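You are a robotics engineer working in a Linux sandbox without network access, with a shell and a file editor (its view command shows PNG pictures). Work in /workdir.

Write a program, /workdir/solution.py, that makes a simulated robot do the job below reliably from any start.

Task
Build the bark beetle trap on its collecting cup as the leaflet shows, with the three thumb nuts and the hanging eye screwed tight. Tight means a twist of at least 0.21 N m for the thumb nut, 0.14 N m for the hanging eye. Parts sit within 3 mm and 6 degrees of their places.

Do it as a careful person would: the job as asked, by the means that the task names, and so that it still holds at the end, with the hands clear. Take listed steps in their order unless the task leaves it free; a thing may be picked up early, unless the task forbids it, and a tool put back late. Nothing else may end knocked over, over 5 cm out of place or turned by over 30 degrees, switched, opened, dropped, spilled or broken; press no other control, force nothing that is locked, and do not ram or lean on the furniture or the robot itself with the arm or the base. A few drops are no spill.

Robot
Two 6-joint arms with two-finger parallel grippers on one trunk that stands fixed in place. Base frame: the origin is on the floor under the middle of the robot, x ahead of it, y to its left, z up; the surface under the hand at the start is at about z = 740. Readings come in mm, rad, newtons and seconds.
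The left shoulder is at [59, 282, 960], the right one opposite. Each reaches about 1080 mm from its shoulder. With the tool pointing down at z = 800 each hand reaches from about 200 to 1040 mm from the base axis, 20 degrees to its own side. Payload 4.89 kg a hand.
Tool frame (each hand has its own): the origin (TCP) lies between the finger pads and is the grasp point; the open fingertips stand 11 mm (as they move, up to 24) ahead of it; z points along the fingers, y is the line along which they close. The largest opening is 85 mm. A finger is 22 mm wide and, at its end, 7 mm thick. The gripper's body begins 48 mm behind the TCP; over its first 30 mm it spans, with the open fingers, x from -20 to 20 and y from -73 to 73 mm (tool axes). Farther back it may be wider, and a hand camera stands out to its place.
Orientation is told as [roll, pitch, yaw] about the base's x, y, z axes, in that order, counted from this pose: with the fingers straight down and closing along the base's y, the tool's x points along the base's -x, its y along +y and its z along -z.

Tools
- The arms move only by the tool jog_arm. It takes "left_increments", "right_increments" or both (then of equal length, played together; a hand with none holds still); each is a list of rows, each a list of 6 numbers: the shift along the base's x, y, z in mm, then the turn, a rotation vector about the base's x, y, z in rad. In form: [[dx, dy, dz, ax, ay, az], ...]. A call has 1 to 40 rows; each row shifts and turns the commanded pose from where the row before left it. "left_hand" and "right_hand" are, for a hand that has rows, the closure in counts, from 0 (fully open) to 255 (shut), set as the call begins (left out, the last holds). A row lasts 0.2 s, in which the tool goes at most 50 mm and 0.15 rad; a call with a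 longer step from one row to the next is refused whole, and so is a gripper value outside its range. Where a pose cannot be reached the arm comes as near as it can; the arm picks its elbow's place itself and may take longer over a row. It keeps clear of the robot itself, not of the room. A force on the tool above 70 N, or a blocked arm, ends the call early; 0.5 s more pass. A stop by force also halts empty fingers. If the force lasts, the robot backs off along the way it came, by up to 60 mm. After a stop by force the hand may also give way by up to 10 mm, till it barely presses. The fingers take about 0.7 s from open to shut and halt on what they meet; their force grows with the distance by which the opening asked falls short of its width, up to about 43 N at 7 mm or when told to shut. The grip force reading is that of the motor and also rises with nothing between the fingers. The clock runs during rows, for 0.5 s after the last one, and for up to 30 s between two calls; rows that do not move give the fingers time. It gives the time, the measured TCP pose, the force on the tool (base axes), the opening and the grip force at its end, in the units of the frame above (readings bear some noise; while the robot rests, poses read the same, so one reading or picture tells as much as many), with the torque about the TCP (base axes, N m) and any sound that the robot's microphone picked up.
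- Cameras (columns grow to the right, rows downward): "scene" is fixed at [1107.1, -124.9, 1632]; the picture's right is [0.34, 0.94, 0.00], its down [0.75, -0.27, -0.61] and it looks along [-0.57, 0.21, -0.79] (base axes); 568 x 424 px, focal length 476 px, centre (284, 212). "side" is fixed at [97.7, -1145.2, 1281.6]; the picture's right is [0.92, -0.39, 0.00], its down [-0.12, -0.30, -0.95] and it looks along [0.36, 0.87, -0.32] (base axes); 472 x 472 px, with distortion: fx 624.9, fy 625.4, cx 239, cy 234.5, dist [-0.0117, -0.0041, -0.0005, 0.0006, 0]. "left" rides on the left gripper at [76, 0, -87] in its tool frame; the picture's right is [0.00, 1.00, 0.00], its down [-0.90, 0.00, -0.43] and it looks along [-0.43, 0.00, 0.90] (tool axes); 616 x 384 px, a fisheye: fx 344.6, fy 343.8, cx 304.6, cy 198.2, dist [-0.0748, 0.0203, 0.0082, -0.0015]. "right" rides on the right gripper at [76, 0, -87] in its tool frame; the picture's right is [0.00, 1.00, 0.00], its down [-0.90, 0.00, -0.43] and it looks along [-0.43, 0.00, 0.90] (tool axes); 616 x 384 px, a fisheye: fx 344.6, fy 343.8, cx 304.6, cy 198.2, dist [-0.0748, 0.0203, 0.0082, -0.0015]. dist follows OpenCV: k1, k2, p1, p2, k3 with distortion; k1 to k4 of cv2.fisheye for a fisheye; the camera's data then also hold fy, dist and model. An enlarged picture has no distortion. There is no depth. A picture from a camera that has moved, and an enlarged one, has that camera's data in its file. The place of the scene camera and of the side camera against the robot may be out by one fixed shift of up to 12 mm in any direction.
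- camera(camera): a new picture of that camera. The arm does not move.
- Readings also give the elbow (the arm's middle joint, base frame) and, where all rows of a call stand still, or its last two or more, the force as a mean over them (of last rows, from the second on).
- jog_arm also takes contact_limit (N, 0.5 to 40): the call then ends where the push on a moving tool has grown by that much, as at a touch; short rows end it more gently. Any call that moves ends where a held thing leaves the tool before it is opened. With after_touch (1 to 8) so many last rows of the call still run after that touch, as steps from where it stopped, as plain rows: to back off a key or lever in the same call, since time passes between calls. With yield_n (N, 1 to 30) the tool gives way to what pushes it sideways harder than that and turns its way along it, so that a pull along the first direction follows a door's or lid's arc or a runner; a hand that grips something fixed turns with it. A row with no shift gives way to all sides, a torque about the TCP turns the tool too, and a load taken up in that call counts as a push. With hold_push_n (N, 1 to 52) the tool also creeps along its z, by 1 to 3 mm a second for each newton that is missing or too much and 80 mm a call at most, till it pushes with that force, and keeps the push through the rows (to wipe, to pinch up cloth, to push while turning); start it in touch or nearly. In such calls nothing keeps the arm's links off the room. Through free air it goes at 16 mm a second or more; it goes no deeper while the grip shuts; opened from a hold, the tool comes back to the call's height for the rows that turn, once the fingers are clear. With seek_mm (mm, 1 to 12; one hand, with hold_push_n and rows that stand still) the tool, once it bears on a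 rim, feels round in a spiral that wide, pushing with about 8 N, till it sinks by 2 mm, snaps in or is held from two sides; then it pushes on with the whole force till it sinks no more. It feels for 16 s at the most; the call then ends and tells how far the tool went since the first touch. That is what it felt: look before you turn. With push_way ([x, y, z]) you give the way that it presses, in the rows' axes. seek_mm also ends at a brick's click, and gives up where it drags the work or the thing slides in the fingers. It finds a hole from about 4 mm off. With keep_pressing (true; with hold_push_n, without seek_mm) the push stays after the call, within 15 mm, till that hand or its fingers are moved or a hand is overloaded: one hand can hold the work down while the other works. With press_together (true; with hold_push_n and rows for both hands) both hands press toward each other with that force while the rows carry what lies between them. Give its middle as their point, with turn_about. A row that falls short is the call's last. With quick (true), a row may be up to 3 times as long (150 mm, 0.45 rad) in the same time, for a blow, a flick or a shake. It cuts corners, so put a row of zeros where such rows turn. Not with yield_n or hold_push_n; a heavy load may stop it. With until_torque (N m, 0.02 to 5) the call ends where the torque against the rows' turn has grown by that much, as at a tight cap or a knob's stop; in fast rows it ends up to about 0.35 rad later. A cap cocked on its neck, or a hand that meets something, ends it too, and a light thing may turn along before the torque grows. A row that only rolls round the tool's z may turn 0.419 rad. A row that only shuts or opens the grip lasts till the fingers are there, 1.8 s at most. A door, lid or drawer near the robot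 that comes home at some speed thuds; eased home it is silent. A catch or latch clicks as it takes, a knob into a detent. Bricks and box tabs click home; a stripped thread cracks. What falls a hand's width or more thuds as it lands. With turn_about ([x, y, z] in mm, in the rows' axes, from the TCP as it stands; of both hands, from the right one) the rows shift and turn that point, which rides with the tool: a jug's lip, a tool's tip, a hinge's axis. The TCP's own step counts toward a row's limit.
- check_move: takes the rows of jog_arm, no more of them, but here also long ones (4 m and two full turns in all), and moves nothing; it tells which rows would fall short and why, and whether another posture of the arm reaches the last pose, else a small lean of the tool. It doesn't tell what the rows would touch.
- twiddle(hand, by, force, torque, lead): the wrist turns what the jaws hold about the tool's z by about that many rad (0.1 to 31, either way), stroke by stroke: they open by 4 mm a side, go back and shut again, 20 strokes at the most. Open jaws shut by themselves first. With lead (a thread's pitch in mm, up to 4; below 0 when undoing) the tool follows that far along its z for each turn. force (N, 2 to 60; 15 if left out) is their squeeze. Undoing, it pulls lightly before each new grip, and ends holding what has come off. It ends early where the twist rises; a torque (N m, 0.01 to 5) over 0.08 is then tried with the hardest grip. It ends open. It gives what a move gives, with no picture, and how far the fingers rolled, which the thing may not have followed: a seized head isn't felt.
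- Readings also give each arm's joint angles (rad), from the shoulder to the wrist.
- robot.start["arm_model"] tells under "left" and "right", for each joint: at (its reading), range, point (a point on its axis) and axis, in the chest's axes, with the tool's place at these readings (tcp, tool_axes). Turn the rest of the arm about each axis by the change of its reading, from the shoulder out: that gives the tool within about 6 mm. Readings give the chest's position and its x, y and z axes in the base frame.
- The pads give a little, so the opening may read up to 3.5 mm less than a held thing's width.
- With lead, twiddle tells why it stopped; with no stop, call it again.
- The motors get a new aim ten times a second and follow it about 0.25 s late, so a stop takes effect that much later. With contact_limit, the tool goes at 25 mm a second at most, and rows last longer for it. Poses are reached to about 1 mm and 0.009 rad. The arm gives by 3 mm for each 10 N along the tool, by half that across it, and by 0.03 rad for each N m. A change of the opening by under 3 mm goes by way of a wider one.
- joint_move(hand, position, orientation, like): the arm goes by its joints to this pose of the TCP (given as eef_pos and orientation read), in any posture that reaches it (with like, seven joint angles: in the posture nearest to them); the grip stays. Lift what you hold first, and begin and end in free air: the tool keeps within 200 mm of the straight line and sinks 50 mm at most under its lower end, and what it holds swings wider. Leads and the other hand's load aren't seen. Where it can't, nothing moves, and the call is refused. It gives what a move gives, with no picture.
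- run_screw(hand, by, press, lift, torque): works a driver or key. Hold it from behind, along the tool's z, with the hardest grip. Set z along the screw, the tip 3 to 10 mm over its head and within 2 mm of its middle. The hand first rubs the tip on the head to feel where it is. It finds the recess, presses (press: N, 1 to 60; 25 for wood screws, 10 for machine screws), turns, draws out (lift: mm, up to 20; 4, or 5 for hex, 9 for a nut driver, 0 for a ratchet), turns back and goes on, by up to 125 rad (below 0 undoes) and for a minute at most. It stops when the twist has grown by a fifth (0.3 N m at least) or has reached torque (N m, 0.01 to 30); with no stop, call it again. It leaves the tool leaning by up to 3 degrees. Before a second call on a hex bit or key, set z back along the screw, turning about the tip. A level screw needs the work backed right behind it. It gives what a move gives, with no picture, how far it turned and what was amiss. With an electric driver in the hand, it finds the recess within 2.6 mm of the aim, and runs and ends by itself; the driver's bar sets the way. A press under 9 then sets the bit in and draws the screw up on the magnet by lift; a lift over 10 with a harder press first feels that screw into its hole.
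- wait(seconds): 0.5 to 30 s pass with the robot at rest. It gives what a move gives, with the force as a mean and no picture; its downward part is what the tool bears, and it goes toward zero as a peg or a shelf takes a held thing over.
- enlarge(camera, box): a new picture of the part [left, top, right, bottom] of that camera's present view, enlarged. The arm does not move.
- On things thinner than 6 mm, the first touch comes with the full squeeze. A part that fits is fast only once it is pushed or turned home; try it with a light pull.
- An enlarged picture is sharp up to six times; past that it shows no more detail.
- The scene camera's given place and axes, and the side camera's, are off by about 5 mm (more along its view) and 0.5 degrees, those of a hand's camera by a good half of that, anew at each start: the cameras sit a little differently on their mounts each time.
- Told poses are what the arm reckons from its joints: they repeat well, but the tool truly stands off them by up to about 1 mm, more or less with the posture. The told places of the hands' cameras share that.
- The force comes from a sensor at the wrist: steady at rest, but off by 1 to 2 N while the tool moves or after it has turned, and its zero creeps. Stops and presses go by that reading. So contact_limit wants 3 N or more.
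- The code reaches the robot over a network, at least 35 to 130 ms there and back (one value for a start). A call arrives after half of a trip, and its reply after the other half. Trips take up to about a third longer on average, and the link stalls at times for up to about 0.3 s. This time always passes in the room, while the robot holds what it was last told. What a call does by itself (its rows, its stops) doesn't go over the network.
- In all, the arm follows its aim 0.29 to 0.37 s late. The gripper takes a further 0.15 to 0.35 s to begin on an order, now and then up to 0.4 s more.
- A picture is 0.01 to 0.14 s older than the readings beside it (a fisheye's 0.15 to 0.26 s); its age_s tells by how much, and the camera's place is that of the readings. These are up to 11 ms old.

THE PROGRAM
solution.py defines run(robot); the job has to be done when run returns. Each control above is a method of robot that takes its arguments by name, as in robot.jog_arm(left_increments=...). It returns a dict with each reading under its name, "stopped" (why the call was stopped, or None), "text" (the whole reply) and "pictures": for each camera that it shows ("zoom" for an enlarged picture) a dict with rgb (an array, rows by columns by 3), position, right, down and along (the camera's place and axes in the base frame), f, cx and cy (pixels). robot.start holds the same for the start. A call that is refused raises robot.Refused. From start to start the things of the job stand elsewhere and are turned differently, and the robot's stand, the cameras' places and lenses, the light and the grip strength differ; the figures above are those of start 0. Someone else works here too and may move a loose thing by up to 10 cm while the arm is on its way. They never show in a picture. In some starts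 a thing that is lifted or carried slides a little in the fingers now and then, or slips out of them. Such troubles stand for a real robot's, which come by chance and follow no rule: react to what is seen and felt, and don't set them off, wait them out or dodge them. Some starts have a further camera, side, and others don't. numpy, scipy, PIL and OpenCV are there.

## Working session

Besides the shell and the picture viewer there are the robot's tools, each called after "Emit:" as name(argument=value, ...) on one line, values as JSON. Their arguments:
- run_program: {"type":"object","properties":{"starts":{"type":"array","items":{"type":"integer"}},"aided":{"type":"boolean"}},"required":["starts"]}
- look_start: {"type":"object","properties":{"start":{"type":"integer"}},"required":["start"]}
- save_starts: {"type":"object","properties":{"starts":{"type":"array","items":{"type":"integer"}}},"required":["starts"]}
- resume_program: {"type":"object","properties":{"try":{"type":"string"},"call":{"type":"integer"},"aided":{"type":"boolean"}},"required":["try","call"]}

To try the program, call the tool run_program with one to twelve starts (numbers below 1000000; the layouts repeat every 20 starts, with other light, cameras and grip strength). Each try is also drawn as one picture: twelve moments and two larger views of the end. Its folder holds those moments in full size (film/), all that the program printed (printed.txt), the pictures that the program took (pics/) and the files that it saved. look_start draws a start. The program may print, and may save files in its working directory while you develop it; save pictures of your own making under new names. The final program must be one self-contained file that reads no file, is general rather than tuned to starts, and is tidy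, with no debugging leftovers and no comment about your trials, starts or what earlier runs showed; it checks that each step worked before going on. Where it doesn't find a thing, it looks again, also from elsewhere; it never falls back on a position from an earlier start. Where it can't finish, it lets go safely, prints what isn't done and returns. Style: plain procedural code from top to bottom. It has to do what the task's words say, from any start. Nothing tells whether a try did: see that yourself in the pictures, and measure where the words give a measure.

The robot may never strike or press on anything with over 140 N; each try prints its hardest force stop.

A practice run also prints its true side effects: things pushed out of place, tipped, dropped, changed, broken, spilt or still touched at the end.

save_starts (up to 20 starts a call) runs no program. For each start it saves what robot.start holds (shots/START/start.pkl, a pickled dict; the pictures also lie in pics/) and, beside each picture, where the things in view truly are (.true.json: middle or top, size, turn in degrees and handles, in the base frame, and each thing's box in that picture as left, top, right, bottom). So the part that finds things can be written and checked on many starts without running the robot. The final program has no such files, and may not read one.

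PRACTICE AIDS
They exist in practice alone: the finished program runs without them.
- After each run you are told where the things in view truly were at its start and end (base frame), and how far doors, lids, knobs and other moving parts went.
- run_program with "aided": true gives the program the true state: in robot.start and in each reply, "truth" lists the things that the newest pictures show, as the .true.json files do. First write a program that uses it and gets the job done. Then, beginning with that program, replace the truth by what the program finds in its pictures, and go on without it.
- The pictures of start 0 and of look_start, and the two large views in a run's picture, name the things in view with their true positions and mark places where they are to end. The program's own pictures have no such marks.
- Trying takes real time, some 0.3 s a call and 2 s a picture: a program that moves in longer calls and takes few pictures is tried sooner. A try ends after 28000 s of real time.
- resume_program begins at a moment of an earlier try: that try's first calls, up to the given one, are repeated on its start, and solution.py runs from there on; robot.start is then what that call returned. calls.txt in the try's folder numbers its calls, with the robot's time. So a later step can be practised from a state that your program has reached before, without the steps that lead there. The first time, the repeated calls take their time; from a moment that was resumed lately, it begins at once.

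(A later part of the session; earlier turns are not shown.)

Emit:
run_program(starts=[186,187,188,189,190,191,193,194,196,198,201,202])

```text
start 186: the program ran to its end; ended at 2262 s after 1123 calls; force stops 0; side effects: none; picture: runs/034_start186/film.png
truly, at the start (base frame, mm): collecting cup middle [583.0, 49.0, 868.0], turned -76.0 degrees; trap funnel middle [490.0, 460.0, 772.0], turned -59.0 degrees; trap funnel middle [442.0, 276.0, 772.0], turned 5.0 degrees; trap funnel middle [715.0, 245.0, 772.0], turned -7.0 degrees; short spacer middle [708.0, -66.0, 760.0], turned -47.0 degrees; short spacer middle [710.0, -123.0, 760.0], turned 175.0 degrees; short spacer middle [694.0, -11.0, 760.0], turned -5.0 degrees; short spacer middle [583.0, -269.0, 764.0], turned -36.0 degrees; short spacer middle [656.0, -182.0, 764.0], turned -108.0 degrees; short spacer middle [618.0, -75.0, 764.0], turned 100.0 degrees; long spacer middle [601.0, -337.0, 769.0], turned -143.0 degrees; long spacer middle [702.0, -356.0, 765.0], turned -81.0 degrees; long spacer middle [383.0, -119.0, 765.0], turned -12.0 degrees; drain sieve middle [442.0, -287.0, 756.0], turned -81.0 degrees; lure holder middle [481.0, -143.0, 755.0], turned -90.0 degrees; lure vial middle [420.0, 78.0, 760.0], turned -28.0 degrees
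truly, at the end (base frame, mm): collecting cup middle [585.0, 47.0, 868.0], turned -78.0 degrees; trap funnel middle [582.0, 48.0, 894.0], turned -78.0 degrees; trap funnel middle [562.0, 53.0, 850.0], turned 42.0 degrees; trap funnel middle [582.0, 47.0, 806.0], turned -78.0 degrees; short spacer middle [549.0, -23.0, 854.0], turned -56.0 degrees; short spacer middle [639.0, 58.0, 898.0], turned 130.0 degrees; short spacer middle [524.0, 96.0, 854.0], turned -28.0 degrees; short spacer middle [549.0, -22.0, 898.0], turned 5.0 degrees; short spacer middle [524.0, 96.0, 898.0], turned -66.0 degrees; short spacer middle [638.0, 58.0, 854.0], turned 45.0 degrees; long spacer middle [524.0, 96.0, 951.0], turned -90.0 degrees; long spacer middle [549.0, -22.0, 951.0], turned -55.0 degrees; long spacer middle [639.0, 59.0, 951.0], turned 9.0 degrees; drain sieve middle [570.0, 45.0, 759.0], turned -69.0 degrees; lure holder middle [588.0, 48.0, 933.0], turned -78.0 degrees; lure vial middle [571.0, 45.0, 946.0], turned 127.0 degrees
107 Setback: fingers did not shut on drain sieve alone.
115 Setback: drain sieve is not where it was.
344 The lure holder did not go on; lining it up again.
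372 Setback: X vial (573,128).
606 The thumb nut is tight at 0.29 N m.
686 The thumb nut is tight at 0.30 N m.
704 Setback: X nut (500,46).
796 The thumb nut is tight at 0.29 N m.
813 Setback: X eye corner(729,205).
862 Setback: no eye is to be seen.
916 Setback: eye needs another grip.
924 Setback: eye is not where it was.
974 Setback: no eye is to be seen.
1023 Setback: no eye is to be seen.
1072 Setback: no eye is to be seen.
1121 Setback: no eye is to be seen.
1121 Not done: hanging eye.

start 187: the program ran to its end; ended at 2040 s after 1002 calls; force stops 1, the hardest at 70 N; side effects: none; picture: runs/034_start187/film.png
truly, at the start (base frame, mm): collecting cup middle [531.0, 17.0, 868.0], turned -15.0 degrees; trap funnel middle [472.0, 401.0, 772.0], turned -60.0 degrees; trap funnel middle [403.0, 206.0, 772.0], turned 165.0 degrees; trap funnel middle [667.0, 211.0, 772.0], turned 93.0 degrees; short spacer middle [626.0, -203.0, 764.0], turned 85.0 degrees; short spacer middle [694.0, -247.0, 760.0], turned -130.0 degrees; short spacer middle [669.0, 7.0, 760.0], turned -9.0 degrees; short spacer middle [539.0, -454.0, 760.0], turned -25.0 degrees; short spacer middle [603.0, -289.0, 764.0], turned -95.0 degrees; short spacer middle [578.0, -417.0, 760.0], turned 64.0 degrees; long spacer middle [732.0, 88.0, 765.0], turned -169.0 degrees; long spacer middle [374.0, -396.0, 765.0], turned 70.0 degrees; long spacer middle [635.0, -92.0, 765.0], turned 114.0 degrees; drain sieve middle [457.0, -343.0, 756.0], turned -90.0 degrees; lure holder middle [481.0, -193.0, 755.0], turned -90.0 degrees; lure vial middle [676.0, -463.0, 760.0], turned -113.0 degrees
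truly, at the end (base frame, mm): collecting cup middle [523.0, 13.0, 868.0], turned -14.0 degrees; trap funnel middle [528.0, -10.0, 894.0], turned -134.0 degrees; trap funnel middle [507.0, -5.0, 806.0], turned 106.0 degrees; trap funnel middle [507.0, -5.0, 850.0], turned 106.0 degrees; short spacer middle [452.0, -21.0, 854.0], turned 83.0 degrees; short spacer middle [569.0, -50.0, 898.0], turned -10.0 degrees; short spacer middle [536.0, 66.0, 854.0], turned 1.0 degrees; short spacer middle [451.0, -21.0, 898.0], turned -35.0 degrees; short spacer middle [569.0, -50.0, 854.0], turned -48.0 degrees; short spacer middle [536.0, 66.0, 898.0], turned 109.0 degrees; long spacer middle [452.0, -21.0, 951.0], turned 162.0 degrees; long spacer middle [569.0, -50.0, 951.0], turned 107.0 degrees; long spacer middle [536.0, 66.0, 951.0], turned 126.0 degrees; drain sieve middle [521.0, 0.0, 759.0], turned -8.0 degrees; lure holder middle [523.0, 16.0, 933.0], turned -14.0 degrees; lure vial middle [519.0, -1.0, 946.0], turned -81.0 degrees
70 Setback: hand met something beside drain sieve.
83 Setback: right arm did not get where it was sent (stopped in row 8 (right hand): held thing left tool; command
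106 Setback: right arm did not get where it was sent (stopped in row 9 (right hand): held thing left tool; command
170 Setback: left arm did not get where it was sent (stopped in row 9 (left hand): held thing left tool; commanded
236 Setback: X short (453,-41).
598 The thumb nut is tight at 0.30 N m.
662 The thumb nut is tight at 0.31 N m.
680 Setback: X nut (450,35).
814 The thumb nut is tight at 0.31 N m.
833 Setback: X eye (592,18).
884 Setback: eye is not where it was.
999 The hanging eye is tight at 0.26 N m.
1001 The trap is built.

start 188: the program ran to its end; ended at 2081 s after 965 calls; force stops 0; side effects: none; picture: runs/034_start188/film.png
truly, at the start (base frame, mm): collecting cup middle [555.0, 18.0, 868.0], turned -8.0 degrees; trap funnel middle [576.0, 407.0, 772.0], turned -62.0 degrees; trap funnel middle [569.0, 234.0, 772.0], turned -62.0 degrees; trap funnel middle [738.0, 217.0, 772.0], turned -62.0 degrees; short spacer middle [720.0, 32.0, 760.0], turned -122.0 degrees; short spacer middle [643.0, -393.0, 764.0], turned 64.0 degrees; short spacer middle [679.0, -447.0, 760.0], turned -172.0 degrees; short spacer middle [690.0, -212.0, 764.0], turned -127.0 degrees; short spacer middle [713.0, -27.0, 760.0], turned 173.0 degrees; short spacer middle [797.0, -447.0, 760.0], turned 113.0 degrees; long spacer middle [459.0, -181.0, 765.0], turned -166.0 degrees; long spacer middle [534.0, -88.0, 765.0], turned 161.0 degrees; long spacer middle [728.0, -432.0, 765.0], turned -179.0 degrees; drain sieve middle [557.0, -343.0, 756.0], turned -90.0 degrees; lure holder middle [581.0, -193.0, 755.0], turned -90.0 degrees; lure vial middle [780.0, -28.0, 760.0], turned -166.0 degrees
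truly, at the end (base frame, mm): collecting cup middle [557.0, 22.0, 868.0], turned -19.0 degrees; trap funnel middle [559.0, -2.0, 894.0], turned -139.0 degrees; trap funnel middle [560.0, -2.0, 806.0], turned -139.0 degrees; trap funnel middle [560.0, -2.0, 850.0], turned -139.0 degrees; short spacer middle [483.0, -6.0, 854.0], turned -175.0 degrees; short spacer middle [575.0, 73.0, 898.0], turned 84.0 degrees; short spacer middle [482.0, -7.0, 898.0], turned -146.0 degrees; short spacer middle [597.0, -46.0, 854.0], turned -133.0 degrees; short spacer middle [575.0, 73.0, 854.0], turned -139.0 degrees; short spacer middle [598.0, -45.0, 898.0], turned 176.0 degrees; long spacer middle [483.0, -6.0, 951.0], turned -159.0 degrees; long spacer middle [575.0, 73.0, 951.0], turned 102.0 degrees; long spacer middle [598.0, -46.0, 951.0], turned -137.0 degrees; drain sieve middle [551.0, 7.0, 759.0], turned -9.0 degrees; lure holder middle [563.0, -6.0, 933.0], turned -139.0 degrees; lure vial middle [552.0, 6.0, 946.0], turned -129.0 degrees
300 Setback: X vial (480,-43).
373 Setback: lure vial is not where it was.
582 The thumb nut is tight at 0.29 N m.
657 The thumb nut is tight at 0.30 N m.
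675 Setback: X nut corner(515,-386).
691 Setback: nut needs another grip.
699 Setback: neither hand can take nut from where it is.
716 Setback: nut needs another grip.
732 Setback: right arm did not get where it was sent (stopped in row 4 (right hand): held thing left tool; command
766 The thumb nut did not go on; lining it up again.
773 The thumb nut did not go on; lining it up again.
842 The thumb nut is tight at 0.31 N m.
854 Setback: right arm did not get where it was sent (stopped in row 1 (right hand): held thing left tool; command
962 The hanging eye is tight at 0.22 N m.
964 The trap is built.

start 189: the program ran to its end; ended at 2435 s after 1298 calls; force stops 0; side effects: none; picture: runs/034_start189/film.png
truly, at the start (base frame, mm): collecting cup middle [729.0, 59.0, 868.0], turned -118.0 degrees; trap funnel middle [693.0, 475.0, 772.0], turned -66.0 degrees; trap funnel middle [674.0, 303.0, 772.0], turned -66.0 degrees; trap funnel middle [841.0, 275.0, 772.0], turned -66.0 degrees; short spacer middle [881.0, 137.0, 760.0], turned -101.0 degrees; short spacer middle [740.0, -337.0, 764.0], turned -166.0 degrees; short spacer middle [727.0, -384.0, 760.0], turned 58.0 degrees; short spacer middle [849.0, 15.0, 760.0], turned 176.0 degrees; short spacer middle [900.0, -161.0, 760.0], turned 143.0 degrees; short spacer middle [768.0, -169.0, 764.0], turned -131.0 degrees; long spacer middle [922.0, 109.0, 765.0], turned 50.0 degrees; long spacer middle [590.0, 29.0, 765.0], turned 70.0 degrees; long spacer middle [674.0, -387.0, 765.0], turned -40.0 degrees; drain sieve middle [657.0, -293.0, 756.0], turned -90.0 degrees; lure holder middle [680.0, -143.0, 755.0], turned -90.0 degrees; lure vial middle [785.0, -393.0, 760.0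], turned -2.0 degrees
truly, at the end (base frame, mm): collecting cup middle [711.0, 29.0, 868.0], turned -118.0 degrees; trap funnel middle [708.0, 30.0, 894.0], turned -118.0 degrees; trap funnel middle [708.0, 31.0, 806.0], turned -118.0 degrees; trap funnel middle [708.0, 31.0, 850.0], turned -118.0 degrees; short spacer middle [759.0, 3.0, 854.0], turned -106.0 degrees; short spacer middle [695.0, 106.0, 898.0], turned -163.0 degrees; short spacer middle [638.0, 0.0, 898.0], turned 96.0 degrees; short spacer middle [695.0, 106.0, 854.0], turned 99.0 degrees; short spacer middle [759.0, 3.0, 898.0], turned -174.0 degrees; short spacer middle [638.0, -1.0, 854.0], turned -118.0 degrees; long spacer middle [696.0, 106.0, 951.0], turned 39.0 degrees; long spacer middle [759.0, 3.0, 951.0], turned 95.0 degrees; long spacer middle [638.0, -1.0, 951.0], turned 3.0 degrees; drain sieve middle [698.0, 36.0, 759.0], turned -118.0 degrees; lure holder middle [712.0, 28.0, 933.0], turned -118.0 degrees; lure vial middle [696.0, 36.0, 946.0], turned -36.0 degrees
73 Setback: fingers did not shut on collecting cup alone.
167 The short spacer did not go on; lining it up again.
171 Setback: left arm did not get where it was sent (it fell short).
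174 Setback: left arm did not get where it was sent (it fell short).
322 The funnel did not go on; lining it up again.
370 Setback: X vial (621,45).
520 The roof did not go on; lining it up again.
645 The thumb nut is tight at 0.32 N m.
749 The thumb nut is tight at 0.35 N m.
767 Setback: X nut (616,64).
972 The thumb nut is tight at 0.33 N m.
990 Setback: X eye (679,-37).
1039 Setback: no eye is to be seen.
1088 Setback: no eye is to be seen.
1137 Setback: no eye is to be seen.
1189 Setback: eye needs another grip.
1197 Setback: eye is not where it was.
1247 Setback: no eye is to be seen.
1296 Setback: no eye is to be seen.
1296 Not done: hanging eye.

start 190: the program ran to its end; ended at 1951 s after 906 calls; force stops 0; side effects: none; picture: runs/034_start190/film.png
truly, at the start (base frame, mm): collecting cup middle [641.0, 10.0, 868.0], turned -89.0 degrees; trap funnel middle [476.0, 424.0, 772.0], turned -78.0 degrees; trap funnel middle [536.0, 220.0, 772.0], turned -52.0 degrees; trap funnel middle [721.0, 208.0, 772.0], turned 97.0 degrees; short spacer middle [576.0, -268.0, 764.0], turned 152.0 degrees; short spacer middle [495.0, -35.0, 760.0], turned 123.0 degrees; short spacer middle [763.0, 4.0, 760.0], turned -50.0 degrees; short spacer middle [539.0, 49.0, 760.0], turned 150.0 degrees; short spacer middle [737.0, -183.0, 760.0], turned 64.0 degrees; short spacer middle [411.0, -220.0, 760.0], turned 64.0 degrees; long spacer middle [753.0, -77.0, 765.0], turned -179.0 degrees; long spacer middle [477.0, -446.0, 765.0], turned 40.0 degrees; long spacer middle [759.0, -449.0, 765.0], turned 151.0 degrees; drain sieve middle [507.0, -343.0, 756.0], turned -90.0 degrees; lure holder middle [530.0, -193.0, 755.0], turned -90.0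 degrees; lure vial middle [426.0, -164.0, 760.0], turned -129.0 degrees
truly, at the end (base frame, mm): collecting cup middle [642.0, 12.0, 868.0], turned -96.0 degrees; trap funnel middle [639.0, 13.0, 894.0], turned -97.0 degrees; trap funnel middle [639.0, 13.0, 806.0], turned -96.0 degrees; trap funnel middle [620.0, 3.0, 850.0], turned 144.0 degrees; short spacer middle [599.0, 78.0, 898.0], turned -163.0 degrees; short spacer middle [599.0, 78.0, 854.0], turned 124.0 degrees; short spacer middle [585.0, -42.0, 854.0], turned 54.0 degrees; short spacer middle [697.0, 5.0, 854.0], turned 105.0 degrees; short spacer middle [697.0, 6.0, 898.0], turned 107.0 degrees; short spacer middle [585.0, -43.0, 898.0], turned -44.0 degrees; long spacer middle [697.0, 6.0, 951.0], turned 151.0 degrees; long spacer middle [586.0, -43.0, 951.0], turned 59.0 degrees; long spacer middle [599.0, 78.0, 951.0], turned -149.0 degrees; drain sieve middle [628.0, 15.0, 759.0], turned -87.0 degrees; lure holder middle [645.0, 11.0, 933.0], turned -96.0 degrees; lure vial middle [628.0, 13.0, 946.0], turned -128.0 degrees
238 Setback: X short (654,-72).
368 The long spacer did not go on; lining it up again.
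534 The thumb nut is tight at 0.32 N m.
602 The thumb nut is tight at 0.32 N m.
620 Setback: X nut corner(469,-126).
636 Setback: nut needs another grip.
746 The thumb nut is tight at 0.29 N m.
763 Setback: X eye (564,-37).
903 The hanging eye is tight at 0.26 N m.
905 The trap is built.

start 191: the program ran to its end; ended at 1784 s after 910 calls; force stops 0; side effects: none; picture: runs/034_start191/film.png
truly, at the start (base frame, mm): collecting cup middle [524.0, -18.0, 868.0], turned -178.0 degrees; trap funnel middle [474.0, 451.0, 772.0], turned 25.0 degrees; trap funnel middle [532.0, 226.0, 772.0], turned -60.0 degrees; trap funnel middle [702.0, 216.0, 772.0], turned -60.0 degrees; short spacer middle [421.0, -120.0, 760.0], turned 69.0 degrees; short spacer middle [604.0, -417.0, 760.0], turned 33.0 degrees; short spacer middle [434.0, -294.0, 760.0], turned -23.0 degrees; short spacer middle [714.0, -326.0, 764.0], turned -126.0 degrees; short spacer middle [713.0, -158.0, 764.0], turned -41.0 degrees; short spacer middle [641.0, -154.0, 764.0], turned -16.0 degrees; long spacer middle [490.0, 81.0, 765.0], turned 70.0 degrees; long spacer middle [714.0, 65.0, 765.0], turned -132.0 degrees; long spacer middle [490.0, -441.0, 765.0], turned -1.0 degrees; drain sieve middle [507.0, -343.0, 756.0], turned -90.0 degrees; lure holder middle [529.0, -183.0, 755.0], turned -5.0 degrees; lure vial middle [756.0, -92.0, 760.0], turned 131.0 degrees
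truly, at the end (base frame, mm): collecting cup middle [542.0, -27.0, 868.0], turned 160.0 degrees; trap funnel middle [559.0, -10.0, 894.0], turned -80.0 degrees; trap funnel middle [560.0, -11.0, 806.0], turned -80.0 degrees; trap funnel middle [560.0, -10.0, 850.0], turned -80.0 degrees; short spacer middle [616.0, -1.0, 854.0], turned 93.0 degrees; short spacer middle [523.0, -78.0, 898.0], turned 107.0 degrees; short spacer middle [617.0, -1.0, 898.0], turned -9.0 degrees; short spacer middle [503.0, 41.0, 898.0], turned -147.0 degrees; short spacer middle [523.0, -77.0, 854.0], turned -97.0 degrees; short spacer middle [503.0, 41.0, 854.0], turned 10.0 degrees; long spacer middle [616.0, -1.0, 951.0], turned 91.0 degrees; long spacer middle [503.0, 42.0, 951.0], turned -163.0 degrees; long spacer middle [524.0, -78.0, 951.0], turned 32.0 degrees; drain sieve middle [548.0, -11.0, 759.0], turned -71.0 degrees; lure holder middle [536.0, 1.0, 933.0], turned 39.0 degrees; lure vial middle [548.0, -12.0, 946.0], turned 116.0 degrees
242 Setback: X short (495,-83).
309 The lure holder did not go on; lining it up again.
502 The thumb nut is tight at 0.31 N m.
578 The thumb nut is tight at 0.30 N m.
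596 Setback: X nut (499,-80).
745 The thumb nut is tight at 0.36 N m.
761 Setback: X eye (569,-64).
907 The hanging eye is tight at 0.25 N m.
909 The trap is built.

start 193: the program ran to its end; ended at 1807 s after 896 calls; force stops 0; side effects: none; picture: runs/034_start193/film.png
truly, at the start (base frame, mm): collecting cup middle [625.0, 8.0, 868.0], turned -90.0 degrees; trap funnel middle [450.0, 438.0, 772.0], turned 171.0 degrees; trap funnel middle [485.0, 194.0, 772.0], turned -104.0 degrees; trap funnel middle [685.0, 229.0, 772.0], turned -59.0 degrees; short spacer middle [421.0, -252.0, 760.0], turned 162.0 degrees; short spacer middle [507.0, 6.0, 760.0], turned 139.0 degrees; short spacer middle [715.0, 8.0, 760.0], turned 14.0 degrees; short spacer middle [661.0, -138.0, 764.0], turned 18.0 degrees; short spacer middle [622.0, -154.0, 764.0], turned -126.0 degrees; short spacer middle [412.0, -304.0, 760.0], turned 151.0 degrees; long spacer middle [507.0, -446.0, 765.0], turned -139.0 degrees; long spacer middle [673.0, -91.0, 765.0], turned -110.0 degrees; long spacer middle [511.0, -36.0, 765.0], turned 5.0 degrees; drain sieve middle [507.0, -343.0, 756.0], turned -90.0 degrees; lure holder middle [531.0, -193.0, 755.0], turned -90.0 degrees; lure vial middle [456.0, -418.0, 760.0], turned 127.0 degrees
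truly, at the end (base frame, mm): collecting cup middle [627.0, 6.0, 868.0], turned -93.0 degrees; trap funnel middle [606.0, -3.0, 894.0], turned 147.0 degrees; trap funnel middle [624.0, 6.0, 850.0], turned -94.0 degrees; trap funnel middle [625.0, 6.0, 806.0], turned -94.0 degrees; short spacer middle [581.0, 69.0, 898.0], turned -165.0 degrees; short spacer middle [682.0, 2.0, 854.0], turned 176.0 degrees; short spacer middle [581.0, 70.0, 854.0], turned 70.0 degrees; short spacer middle [574.0, -51.0, 854.0], turned 21.0 degrees; short spacer middle [682.0, 3.0, 898.0], turned -109.0 degrees; short spacer middle [574.0, -52.0, 898.0], turned 124.0 degrees; long spacer middle [574.0, -51.0, 951.0], turned -116.0 degrees; long spacer middle [581.0, 70.0, 951.0], turned -135.0 degrees; long spacer middle [682.0, 3.0, 951.0], turned 17.0 degrees; drain sieve middle [613.0, 7.0, 759.0], turned -85.0 degrees; lure holder middle [630.0, 6.0, 933.0], turned -94.0 degrees; lure vial middle [612.0, 8.0, 946.0], turned 176.0 degrees
72 Setback: right arm did not get where it was sent (stopped in row 9 (right hand): held thing left tool; command
95 Setback: fingers did not shut on drain sieve alone.
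103 Setback: drain sieve is not where it was.
294 Setback: X short (521,17).
542 The thumb nut is tight at 0.35 N m.
622 The thumb nut is tight at 0.32 N m.
640 Setback: X nut (687,-28).
745 The thumb nut is tight at 0.29 N m.
763 Setback: X eye corner(464,-382).
822 Setback: left arm did not get where it was sent (stopped in row 1 (right hand): held thing left tool; commande
893 The hanging eye is tight at 0.24 N m.
895 The trap is built.

start 194: the program ran to its end; ended at 1992 s after 1007 calls; force stops 0; side effects: none; picture: runs/034_start194/film.png
truly, at the start (base frame, mm): collecting cup middle [663.0, 72.0, 868.0], turned -79.0 degrees; trap funnel middle [637.0, 478.0, 772.0], turned -63.0 degrees; trap funnel middle [628.0, 306.0, 772.0], turned -63.0 degrees; trap funnel middle [797.0, 286.0, 772.0], turned -63.0 degrees; short spacer middle [849.0, -167.0, 760.0], turned -28.0 degrees; short spacer middle [518.0, -301.0, 760.0], turned 76.0 degrees; short spacer middle [875.0, 89.0, 760.0], turned 20.0 degrees; short spacer middle [836.0, -17.0, 760.0], turned -20.0 degrees; short spacer middle [755.0, -75.0, 764.0], turned 120.0 degrees; short spacer middle [805.0, -174.0, 764.0], turned -45.0 degrees; long spacer middle [875.0, 137.0, 765.0], turned -167.0 degrees; long spacer middle [514.0, -251.0, 765.0], turned 85.0 degrees; long spacer middle [790.0, 21.0, 765.0], turned 60.0 degrees; drain sieve middle [621.0, -292.0, 756.0], turned -145.0 degrees; lure holder middle [631.0, -143.0, 755.0], turned -90.0 degrees; lure vial middle [746.0, -381.0, 760.0], turned 4.0 degrees
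truly, at the end (base frame, mm): collecting cup middle [652.0, 75.0, 868.0], turned -84.0 degrees; trap funnel middle [649.0, 76.0, 894.0], turned -84.0 degrees; trap funnel middle [648.0, 75.0, 806.0], turned -84.0 degrees; trap funnel middle [648.0, 75.0, 850.0], turned -84.0 degrees; short spacer middle [595.0, 131.0, 898.0], turned 8.0 degrees; short spacer middle [608.0, 10.0, 898.0], turned 123.0 degrees; short spacer middle [706.0, 81.0, 898.0], turned 96.0 degrees; short spacer middle [596.0, 130.0, 854.0], turned -9.0 degrees; short spacer middle [706.0, 81.0, 854.0], turned 141.0 degrees; short spacer middle [607.0, 10.0, 854.0], turned -61.0 degrees; long spacer middle [596.0, 131.0, 951.0], turned -151.0 degrees; long spacer middle [608.0, 10.0, 951.0], turned 88.0 degrees; long spacer middle [706.0, 82.0, 951.0], turned 26.0 degrees; drain sieve middle [637.0, 74.0, 759.0], turned -138.0 degrees; lure holder middle [654.0, 76.0, 933.0], turned -84.0 degrees; lure vial middle [635.0, 74.0, 946.0], turned 11.0 degrees
173 Setback: X short corner(798,-74).
383 The long spacer did not go on; lining it up again.
433 The roof did not go on; lining it up again.
555 The thumb nut is tight at 0.27 N m.
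648 The thumb nut is tight at 0.30 N m.
657 Setback: hand met something beside nut.
669 Setback: hand met something beside nut.
681 Setback: hand met something beside nut.
700 Setback: X nut corner(560,221).
820 The thumb nut is tight at 0.30 N m.
831 Setback: right arm did not get where it was sent (stopped in row 6 (right hand): held thing left tool; command
861 Setback: X eye (685,19).
914 Setback: eye needs another grip.
1004 The hanging eye is tight at 0.24 N m.
1006 The trap is built.

start 196: the program ran to its end; ended at 1170 s after 527 calls; force stops 0; side effects: none; picture: runs/034_start196/film.png
truly, at the start (base frame, mm): collecting cup middle [573.0, 24.0, 868.0], turned -170.0 degrees; trap funnel middle [447.0, 450.0, 772.0], turned -64.0 degrees; trap funnel middle [435.0, 278.0, 772.0], turned -64.0 degrees; trap funnel middle [604.0, 255.0, 772.0], turned -64.0 degrees; short spacer middle [650.0, -293.0, 760.0], turned -178.0 degrees; short spacer middle [550.0, -231.0, 764.0], turned 45.0 degrees; short spacer middle [345.0, 19.0, 760.0], turned 94.0 degrees; short spacer middle [575.0, -116.0, 764.0], turned -29.0 degrees; short spacer middle [325.0, -271.0, 760.0], turned -16.0 degrees; short spacer middle [556.0, -308.0, 764.0], turned -82.0 degrees; long spacer middle [525.0, -270.0, 769.0], turned -5.0 degrees; long spacer middle [374.0, -437.0, 747.0], turned -145.0 degrees; long spacer middle [647.0, -175.0, 765.0], turned -132.0 degrees; drain sieve middle [407.0, -343.0, 756.0], turned -90.0 degrees; lure holder middle [431.0, -193.0, 755.0], turned -90.0 degrees; lure vial middle [427.0, -437.0, 760.0], turned -27.0 degrees
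truly, at the end (base frame, mm): collecting cup middle [573.0, 24.0, 868.0], turned -170.0 degrees; trap funnel middle [572.0, 27.0, 894.0], turned -170.0 degrees; trap funnel middle [580.0, 47.0, 850.0], turned -50.0 degrees; trap funnel middle [580.0, 47.0, 806.0], turned -50.0 degrees; short spacer middle [624.0, 84.0, 898.0], turned -147.0 degrees; short spacer middle [583.0, -30.0, 854.0], turned 32.0 degrees; short spacer middle [505.0, 62.0, 854.0], turned 106.0 degrees; short spacer middle [624.0, 84.0, 854.0], turned -52.0 degrees; short spacer middle [583.0, -30.0, 898.0], turned -7.0 degrees; short spacer middle [504.0, 62.0, 898.0], turned -17.0 degrees; long spacer middle [504.0, 63.0, 951.0], turned 33.0 degrees; long spacer middle [615.0, -77.0, 747.0], turned 87.0 degrees; long spacer middle [624.0, 85.0, 951.0], turned -104.0 degrees; drain sieve middle [570.0, 39.0, 759.0], turned -41.0 degrees; lure holder middle [583.0, 51.0, 933.0], turned -50.0 degrees; lure vial middle [570.0, 39.0, 946.0], turned 9.0 degrees
282 The lure holder did not go on; lining it up again.
368 Setback: X long corner(602,-125).
422 Setback: neither hand can take long spacer from where it is.
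439 Setback: neither hand can take long spacer from where it is.
456 Setback: neither hand can take long spacer from where it is.
473 Setback: neither hand can take long spacer from where it is.
491 Setback: neither hand can take long spacer from where it is.
508 Setback: neither hand can take long spacer from where it is.
525 Setback: neither hand can take long spacer from where it is.
525 Not done: long spacer, roof, thumb nut, thumb nut, thumb nut, hanging eye.

start 198: the program ran to its end; ended at 1939 s after 1013 calls; force stops 0; side effects: none; picture: runs/034_start198/film.png
truly, at the start (base frame, mm): collecting cup middle [639.0, 57.0, 868.0], turned 86.0 degrees; trap funnel middle [444.0, 497.0, 772.0], turned 76.0 degrees; trap funnel middle [398.0, 274.0, 772.0], turned 137.0 degrees; trap funnel middle [641.0, 259.0, 772.0], turned -61.0 degrees; short spacer middle [428.0, 41.0, 760.0], turned 55.0 degrees; short spacer middle [601.0, -398.0, 760.0], turned 103.0 degrees; short spacer middle [583.0, -301.0, 764.0], turned -106.0 degrees; short spacer middle [393.0, 87.0, 760.0], turned -55.0 degrees; short spacer middle [385.0, -164.0, 760.0], turned -11.0 degrees; short spacer middle [687.0, -96.0, 760.0], turned -45.0 degrees; long spacer middle [533.0, -275.0, 769.0], turned 33.0 degrees; long spacer middle [662.0, -284.0, 769.0], turned -65.0 degrees; long spacer middle [561.0, -402.0, 765.0], turned 160.0 degrees; drain sieve middle [457.0, -293.0, 756.0], turned -90.0 degrees; lure holder middle [481.0, -143.0, 755.0], turned -90.0 degrees; lure vial middle [704.0, -138.0, 760.0], turned 19.0 degrees
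truly, at the end (base frame, mm): collecting cup middle [625.0, 62.0, 868.0], turned 86.0 degrees; trap funnel middle [648.0, 71.0, 894.0], turned -34.0 degrees; trap funnel middle [629.0, 61.0, 850.0], turned 86.0 degrees; trap funnel middle [648.0, 71.0, 806.0], turned -34.0 degrees; short spacer middle [572.0, 66.0, 854.0], turned 63.0 degrees; short spacer middle [671.0, -2.0, 898.0], turned 108.0 degrees; short spacer middle [571.0, 67.0, 898.0], turned -99.0 degrees; short spacer middle [672.0, -2.0, 854.0], turned -22.0 degrees; short spacer middle [681.0, 119.0, 898.0], turned 42.0 degrees; short spacer middle [680.0, 119.0, 854.0], turned 23.0 degrees; long spacer middle [571.0, 66.0, 951.0], turned 85.0 degrees; long spacer middle [681.0, 119.0, 951.0], turned -12.0 degrees; long spacer middle [671.0, -2.0, 951.0], turned 162.0 degrees; drain sieve middle [641.0, 62.0, 759.0], turned -34.0 degrees; lure holder middle [651.0, 75.0, 933.0], turned -34.0 degrees; lure vial middle [640.0, 61.0, 946.0], turned -2.0 degrees
315 Setback: X vial corner(416,-75).
460 The roof did not go on; lining it up again.
488 The thumb nut did not go on; lining it up again.
584 The thumb nut is tight at 0.29 N m.
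709 The thumb nut is tight at 0.36 N m.
727 Setback: X nut (649,-14).
742 Setback: neither hand can take nut from where it is.
845 The thumb nut is tight at 0.31 N m.
864 Setback: X eye corner(415,-336).
1010 The hanging eye is tight at 0.22 N m.
1012 The trap is built.

start 201: the program ran to its end; ended at 2009 s after 1030 calls; force stops 0; side effects: none; picture: runs/034_start201/film.png
truly, at the start (base frame, mm): collecting cup middle [527.0, 1.0, 868.0], turned 85.0 degrees; trap funnel middle [470.0, 403.0, 772.0], turned 54.0 degrees; trap funnel middle [455.0, 192.0, 772.0], turned 151.0 degrees; trap funnel middle [697.0, 212.0, 772.0], turned -60.0 degrees; short spacer middle [806.0, 68.0, 760.0], turned 54.0 degrees; short spacer middle [429.0, -274.0, 760.0], turned 148.0 degrees; short spacer middle [753.0, -261.0, 760.0], turned 17.0 degrees; short spacer middle [704.0, -358.0, 764.0], turned 150.0 degrees; short spacer middle [695.0, -253.0, 764.0], turned -23.0 degrees; short spacer middle [577.0, -450.0, 760.0], turned 158.0 degrees; long spacer middle [669.0, -414.0, 765.0], turned -35.0 degrees; long spacer middle [635.0, -87.0, 765.0], turned 29.0 degrees; long spacer middle [420.0, -22.0, 765.0], turned 77.0 degrees; drain sieve middle [495.0, -358.0, 756.0], turned -136.0 degrees; lure holder middle [530.0, -193.0, 755.0], turned -90.0 degrees; lure vial middle [675.0, -17.0, 760.0], turned -78.0 degrees
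truly, at the end (base frame, mm): collecting cup middle [525.0, 6.0, 868.0], turned 78.0 degrees; trap funnel middle [549.0, 12.0, 894.0], turned -43.0 degrees; trap funnel middle [528.0, 6.0, 806.0], turned 78.0 degrees; trap funnel middle [544.0, -8.0, 850.0], turned -162.0 degrees; short spacer middle [587.0, 54.0, 854.0], turned 22.0 degrees; short spacer middle [562.0, -64.0, 854.0], turned -174.0 degrees; short spacer middle [588.0, 55.0, 898.0], turned 42.0 degrees; short spacer middle [473.0, 18.0, 898.0], turned -146.0 degrees; short spacer middle [472.0, 17.0, 854.0], turned 2.0 degrees; short spacer middle [562.0, -63.0, 898.0], turned -166.0 degrees; long spacer middle [562.0, -64.0, 951.0], turned -35.0 degrees; long spacer middle [473.0, 18.0, 951.0], turned -31.0 degrees; long spacer middle [587.0, 55.0, 951.0], turned 136.0 degrees; drain sieve middle [542.0, 3.0, 759.0], turned -89.0 degrees; lure holder middle [552.0, 16.0, 933.0], turned -43.0 degrees; lure vial middle [540.0, 4.0, 946.0], turned 6.0 degrees
72 Setback: fingers did not shut on drain sieve alone.
78 Setback: drain sieve is not where it was.
327 Setback: X vial (464,43).
588 The thumb nut is tight at 0.31 N m.
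679 The thumb nut is tight at 0.31 N m.
697 Setback: X nut (545,-84).
835 The thumb nut is tight at 0.29 N m.
851 Setback: X eye corner(756,134).
900 Setback: no eye is to be seen.
954 Setback: eye needs another grip.
1027 The hanging eye is tight at 0.22 N m.
1029 The trap is built.

start 202: the program ran to its end; ended at 1934 s after 898 calls; force stops 0; side effects: none; picture: runs/034_start202/film.png
truly, at the start (base frame, mm): collecting cup middle [763.0, 54.0, 868.0], turned -89.0 degrees; trap funnel middle [649.0, 501.0, 772.0], turned -85.0 degrees; trap funnel middle [673.0, 283.0, 772.0], turned -61.0 degrees; trap funnel middle [843.0, 270.0, 772.0], turned -61.0 degrees; short spacer middle [875.0, 105.0, 760.0], turned -112.0 degrees; short spacer middle [637.0, 96.0, 760.0], turned 148.0 degrees; short spacer middle [577.0, -245.0, 760.0], turned 24.0 degrees; short spacer middle [875.0, -390.0, 760.0], turned -96.0 degrees; short spacer middle [748.0, -383.0, 760.0], turned 180.0 degrees; short spacer middle [836.0, -386.0, 760.0], turned -3.0 degrees; long spacer middle [887.0, -220.0, 765.0], turned -157.0 degrees; long spacer middle [857.0, -343.0, 769.0], turned 138.0 degrees; long spacer middle [887.0, -34.0, 765.0], turned -100.0 degrees; drain sieve middle [657.0, -293.0, 756.0], turned -90.0 degrees; lure holder middle [699.0, -132.0, 755.0], turned -78.0 degrees; lure vial middle [564.0, -107.0, 760.0], turned 100.0 degrees
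truly, at the end (base frame, mm): collecting cup middle [674.0, 57.0, 868.0], turned -89.0 degrees; trap funnel middle [671.0, 58.0, 894.0], turned -89.0 degrees; trap funnel middle [671.0, 57.0, 806.0], turned -89.0 degrees; trap funnel middle [670.0, 57.0, 850.0], turned -89.0 degrees; short spacer middle [728.0, 58.0, 854.0], turned -179.0 degrees; short spacer middle [625.0, -4.0, 854.0], turned 175.0 degrees; short spacer middle [622.0, 117.0, 854.0], turned 46.0 degrees; short spacer middle [624.0, -4.0, 898.0], turned -71.0 degrees; short spacer middle [729.0, 58.0, 898.0], turned -147.0 degrees; short spacer middle [622.0, 117.0, 898.0], turned 17.0 degrees; long spacer middle [622.0, 117.0, 951.0], turned -96.0 degrees; long spacer middle [625.0, -4.0, 951.0], turned -173.0 degrees; long spacer middle [729.0, 59.0, 951.0], turned -118.0 degrees; drain sieve middle [659.0, 57.0, 759.0], turned -89.0 degrees; lure holder middle [676.0, 58.0, 933.0], turned -89.0 degrees; lure vial middle [659.0, 58.0, 946.0], turned 125.0 degrees
325 Setback: lure vial is not where it was.
414 Setback: X long corner(852,-75).
531 The thumb nut is tight at 0.29 N m.
596 The thumb nut is tight at 0.29 N m.
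614 Setback: X nut corner(601,198).
679 The thumb nut did not go on; lining it up again.
736 The thumb nut is tight at 0.30 N m.
755 Setback: X eye (694,-6).
856 The hanging eye did not go on; lining it up again.
895 The hanging eye is tight at 0.22 N m.
897 The trap is built.
```

```bash
cd /workdir && grep -n -i -E 'force' runs/034_start187/log.txt | grep -v -i 'mean' | cut -c1-420 | head -3; python3 w/l.py 034_start187 64 112 | grep -v 'pic $' | cut -c1-215
```

```text
69:69 jog_arm {'right_increments': (10, [0.03, 0.07, -24.01, -0.0, -0.0, 0.0]), 'contact_limit': 5.0} -> 162.8 [457.6, -343.4, 785.0] [0.002, -0.003, -0.175] [0.6, 0.2, -0.5] [-0.04, 0.08, 0.01] 26.4 right joints allow a turn about the tool's z of: [2.967, -2.967] stopped in row 7 (right hand): the force on the tool changed by as much as was asked; the commanded pose now lies on the row's line, as far along as the to
385:385 jog_arm {'right_increments': (25, [-0.03, 0.09, -107.73, -0.0, -0.0, -0.0]), 'contact_limit': 5.0} -> 789.8 [556.9, -61.6, 981.6] [0.012, -0.834, 0.478] [0.3, -0.1, -0.5] [-0.11, 0.05, -0.08] 14.8 right joints allow a turn about the tool's z of: [3.142, -2.967] stopped in row 12 (right hand): the force on the tool changed by as much as was asked; the commanded pose now lies on the row's line, as far along as 
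548:548 jog_arm {'right_increments': (12, [-0.0, 0.19, -17.0, 0.0, 0.0, 0.0]), 'contact_limit': 4.0} -> 1107.1 [551.8, 67.8, 1017.0] [-0.002, -0.005, 0.365] [0.6, -0.2, 0.8] [0.24, -0.04, 0.0] 26.0 right joints allow a turn about the tool's z of: [2.793, -3.142] stopped in row 11 (right hand): the force on the tool changed by as much as was asked; the commanded pose now lies on the row's line, as far along as the too
64 R 28x[-70 -345 0|2.15] o85 > 456.6 -343.4 1085.7 | .00 -.00 -.17 F -0 1 0 M -.22 -.05 .00 o 85.2  
65 R 10x[0 0 -235|0.00]  > 456.7 -343.2 850.2 | .00 -.00 -.17 F 0 0 0 M -.10 .02 .01 o 85.2  
66 pic fit_resting .82 [-. .15 -.67 1.01 -3.94 -.04]
67 R 2x[-0 0 0|-0.00] o26 > 456.8 -343.2 850.3 | .00 -.00 -.17 F 0 1 1 M -.12 .04 .01 o 26.4  
68 R 3x[0 0 -50|0.00]  > 456.8 -343.0 800.3 | .00 -.00 -.17 F 0 2 2 M -.25 -.01 .00 o 26.4  
69 R 10x[0 0 -24|0.00]  co5.0 > 457.6 -343.4 785.0 | .00 -.00 -.17 F 1 0 -0 M -.04 .08 .01 o 26.4 row 7 : the force on the tool changed by as much as was asked; the commanded pose now lies on the row's line, as far 
70 R 2x[1 -1 2|-0.00]  > 457.7 -343.5 786.9 | .00 -.00 -.17 F 1 -0 -0 M .07 .12 -.01 o 26.4  ## Setback: hand met something beside drain sieve. call 70
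71 R 12x[0 0 298|0.00]  > 457.4 -343.5 1085.4 | .00 -.00 -.17 F 0 0 -1 M .00 .06 -.02 o 26.4  
72 R 10x[12 -157 15|0.17]  > 469.9 -500.4 1100.2 | .00 -.00 -.00 F 1 -0 -1 M .08 .10 .00 o 26.4  
73 L 18x[57 -498 -15|-0.00] o85 > 527.4 1.9 1083.6 | .00 .00 .00 F 0 0 0 M -.06 .03 -.01 o 85.2  
74 pic g .77 [ .07 .37 .23 .5 -.06 1.76] | g .77 [ .07 .37 .23 .51 -.06 1.76] | measure_trap .69 [-.04 . .07 . -. -.22] | ## install sieve real 564 call 74
75 L 18x[-57 498 15|0.00]  > 470.7 499.8 1098.8 | -.00 .00 .00 F -0 0 -0 M -.04 -.03 -.03 o 85.2  
76 R 13x[-13 157 -15|1.40] o85 > 457.6 -343.6 1085.2 | -.01 -.00 1.40 F -2 -3 -3 M .60 -.31 .02 o 85.2  
77 R 10x[0 0 -235|0.00]  > 456.8 -344.0 850.2 | -.00 -.00 1.40 F -1 -3 -3 M .60 -.14 .02 o 85.2  
78 pic fit_resting .18 [ .8 2.62 2.19 -8.66 2.39 -.08] | fit_resting .58 [ 6.64 11.91 5.95 -23.25 -6.61 24.73]
79 R 3x[4 26 0|0.02] o26 > 461.4 -317.2 850.1 | -.01 .02 1.42 F -2 -4 -2 M .72 -.23 .03 o 26.0  
80 R 2x[-1 0 -43|0.00]  > 459.9 -317.0 807.2 | -.01 .02 1.42 F -2 -3 -2 M .57 -.32 .03 o 26.0  
81 R 10x[1 0 -24|-0.00]  co5.0 > 461.7 -317.0 782.8 | -.01 .02 1.42 F 0 0 0 M .02 .00 .00 o 26.0  
82 R 1x[0 0 0|0.00] o0 > 461.7 -317.0 782.9 | -.01 .02 1.42 F -0 -1 0 M .09 -.04 .00 o 13.6  
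83 R 12x[0 0 302|0.00]  > 461.8 -317.2 951.4 | -.02 .02 1.42 F 0 -0 -0 M .07 .06 .00 o 0.0 heard: thud  row 8 : the held thing left the tool; ## Setback: right arm did not get where it was sent (stopped in row 8 (ri
84 R 1x[0 0 0|0.00] o26 > 461.6 -316.6 951.2 | -.02 .02 1.42 F 1 -1 -0 M .14 .10 -.01 o 26.0  
85 R 7x[0 0 134|0.00]  > 461.7 -317.3 1085.7 | -.02 .02 1.42 F -0 -1 0 M .11 -.04 -.02 o 26.0  
86 R 13x[9 -184 15|-1.42]  > 470.0 -501.5 1100.1 | -.01 .00 .00 F 3 2 1 M -.46 .40 -.01 o 26.0  
87 L 18x[57 -498 -15|-0.00] o85 > 527.6 1.5 1083.3 | .00 .00 .00 F -0 1 0 M -.08 .01 -.01 o 85.2  
88 pic g .77 [ .14 -.01 .18 .56 .05 .1 ] | g .77 [ .15 -.01 .18 .56 .04 .11] | measure_trap .72 [-.03 .01 .09 . -. -.22] | ## install sieve real 602 call 88
89 L 2x[0 0 0|0.00] o85 > 527.6 1.7 1083.3 | -.00 .00 .00 F 0 0 -0 M -.02 .02 -.01 o 85.2  
90 pic g .77 [-.09 -.52 .15 -.52 .3 .31] | g .78 [-.09 -.52 .15 -.52 .3 .31] | measure_trap .72 [-.03 .02 .09 . -. -.28]
91 pic seated_part .30 [ .14 2.59 3.94 -11.97 -7.44 -.05]
92 L 18x[-57 498 15|0.00]  > 470.3 499.6 1098.8 | -.00 .00 .00 F -0 -0 -0 M .03 -.06 -.02 o 85.2  
93 R 9x[2 142 -15|0.00] o85 > 473.0 -358.7 1084.8 | -.00 .20 .00 F 3 2 0 M -.35 .39 .04 o 85.2  
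96 R 6x[80 80 0|0.00] o85 > 553.3 -278.8 1085.5 | -.00 .20 .00 F 2 2 1 M -.42 .20 .05 o 85.2  
98 pic ## found sieve(465,-312)0.81 call 98
99 R 6x[-88 -35 0|-0.00] o85 > 465.3 -313.2 1085.3 | -.00 .00 .00 F 2 2 1 M -.45 .30 -.02 o 85.2  
100 R 10x[0 0 -235|-0.00]  > 465.4 -313.6 850.7 | -.00 .00 .00 F 2 2 2 M -.43 .34 -.01 o 85.2  
101 pic fit_resting .81 [ .13 -.09 -.62 .98 -4.92 -.04]
102 R 2x[-0 -0 0|-0.00] o26 > 465.1 -313.4 850.8 | -.01 -.00 .00 F 2 2 1 M -.44 .25 -.02 o 26.4  
103 R 3x[-1 1 -50|-0.00]  > 464.4 -312.9 799.8 | -.01 -.00 .00 F 3 1 1 M -.35 .39 -.01 o 26.4  
104 R 9x[0 0 -23|0.00]  co5.0 > 464.7 -312.8 776.2 | -.01 -.00 .00 F -0 0 1 M -.06 -.04 .00 o 26.4  
105 R 1x[0 0 0|0.00] o0 > 464.6 -312.9 776.2 | -.01 -.00 .00 F -0 0 1 M -.10 -.02 .01 o 14.0  
106 R 12x[0 0 309|0.00]  > 465.0 -313.4 965.1 | -.01 -.01 .00 F 0 1 -0 M -.16 .00 .01 o 0.0 row 9 : the held thing left the tool; ## Setback: right arm did not get where it was sent (stopped in row 9 (right hand): h
107 R 1x[0 0 0|0.00] o26 > 464.2 -312.6 966.0 | -.01 -.01 .00 F -1 0 0 M -.06 -.08 -.01 o 26.0  
108 R 7x[0 0 120|0.00]  > 463.2 -312.5 1085.7 | -.01 -.01 .00 F -1 1 0 M -.11 -.09 -.01 o 26.0  
109 R 10x[5 -187 15|-0.00]  > 468.9 -500.2 1101.0 | -.00 -.00 .00 F -1 1 1 M -.17 -.11 .00 o 26.0  
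110 L 18x[57 -498 -15|-0.00] o85 > 527.5 0.7 1083.9 | .00 .00 .00 F 0 1 0 M -.10 .04 .01 o 85.2  
111 pic g .76 [ .32 .51 .25 .44 -.42 .25] | g .76 [ .33 .52 .25 .45 -.45 .25] | measure_trap .64 [-.05 . .04 -. -. -.21] | ## install sieve real 651 call 111
112 L 2x[0 1 0|0.00] o85 > 528.2 1.6 1083.7 | -.00 .00 .00 F -0 0 -0 M -.06 -.04 -.01 o 85.2  
```

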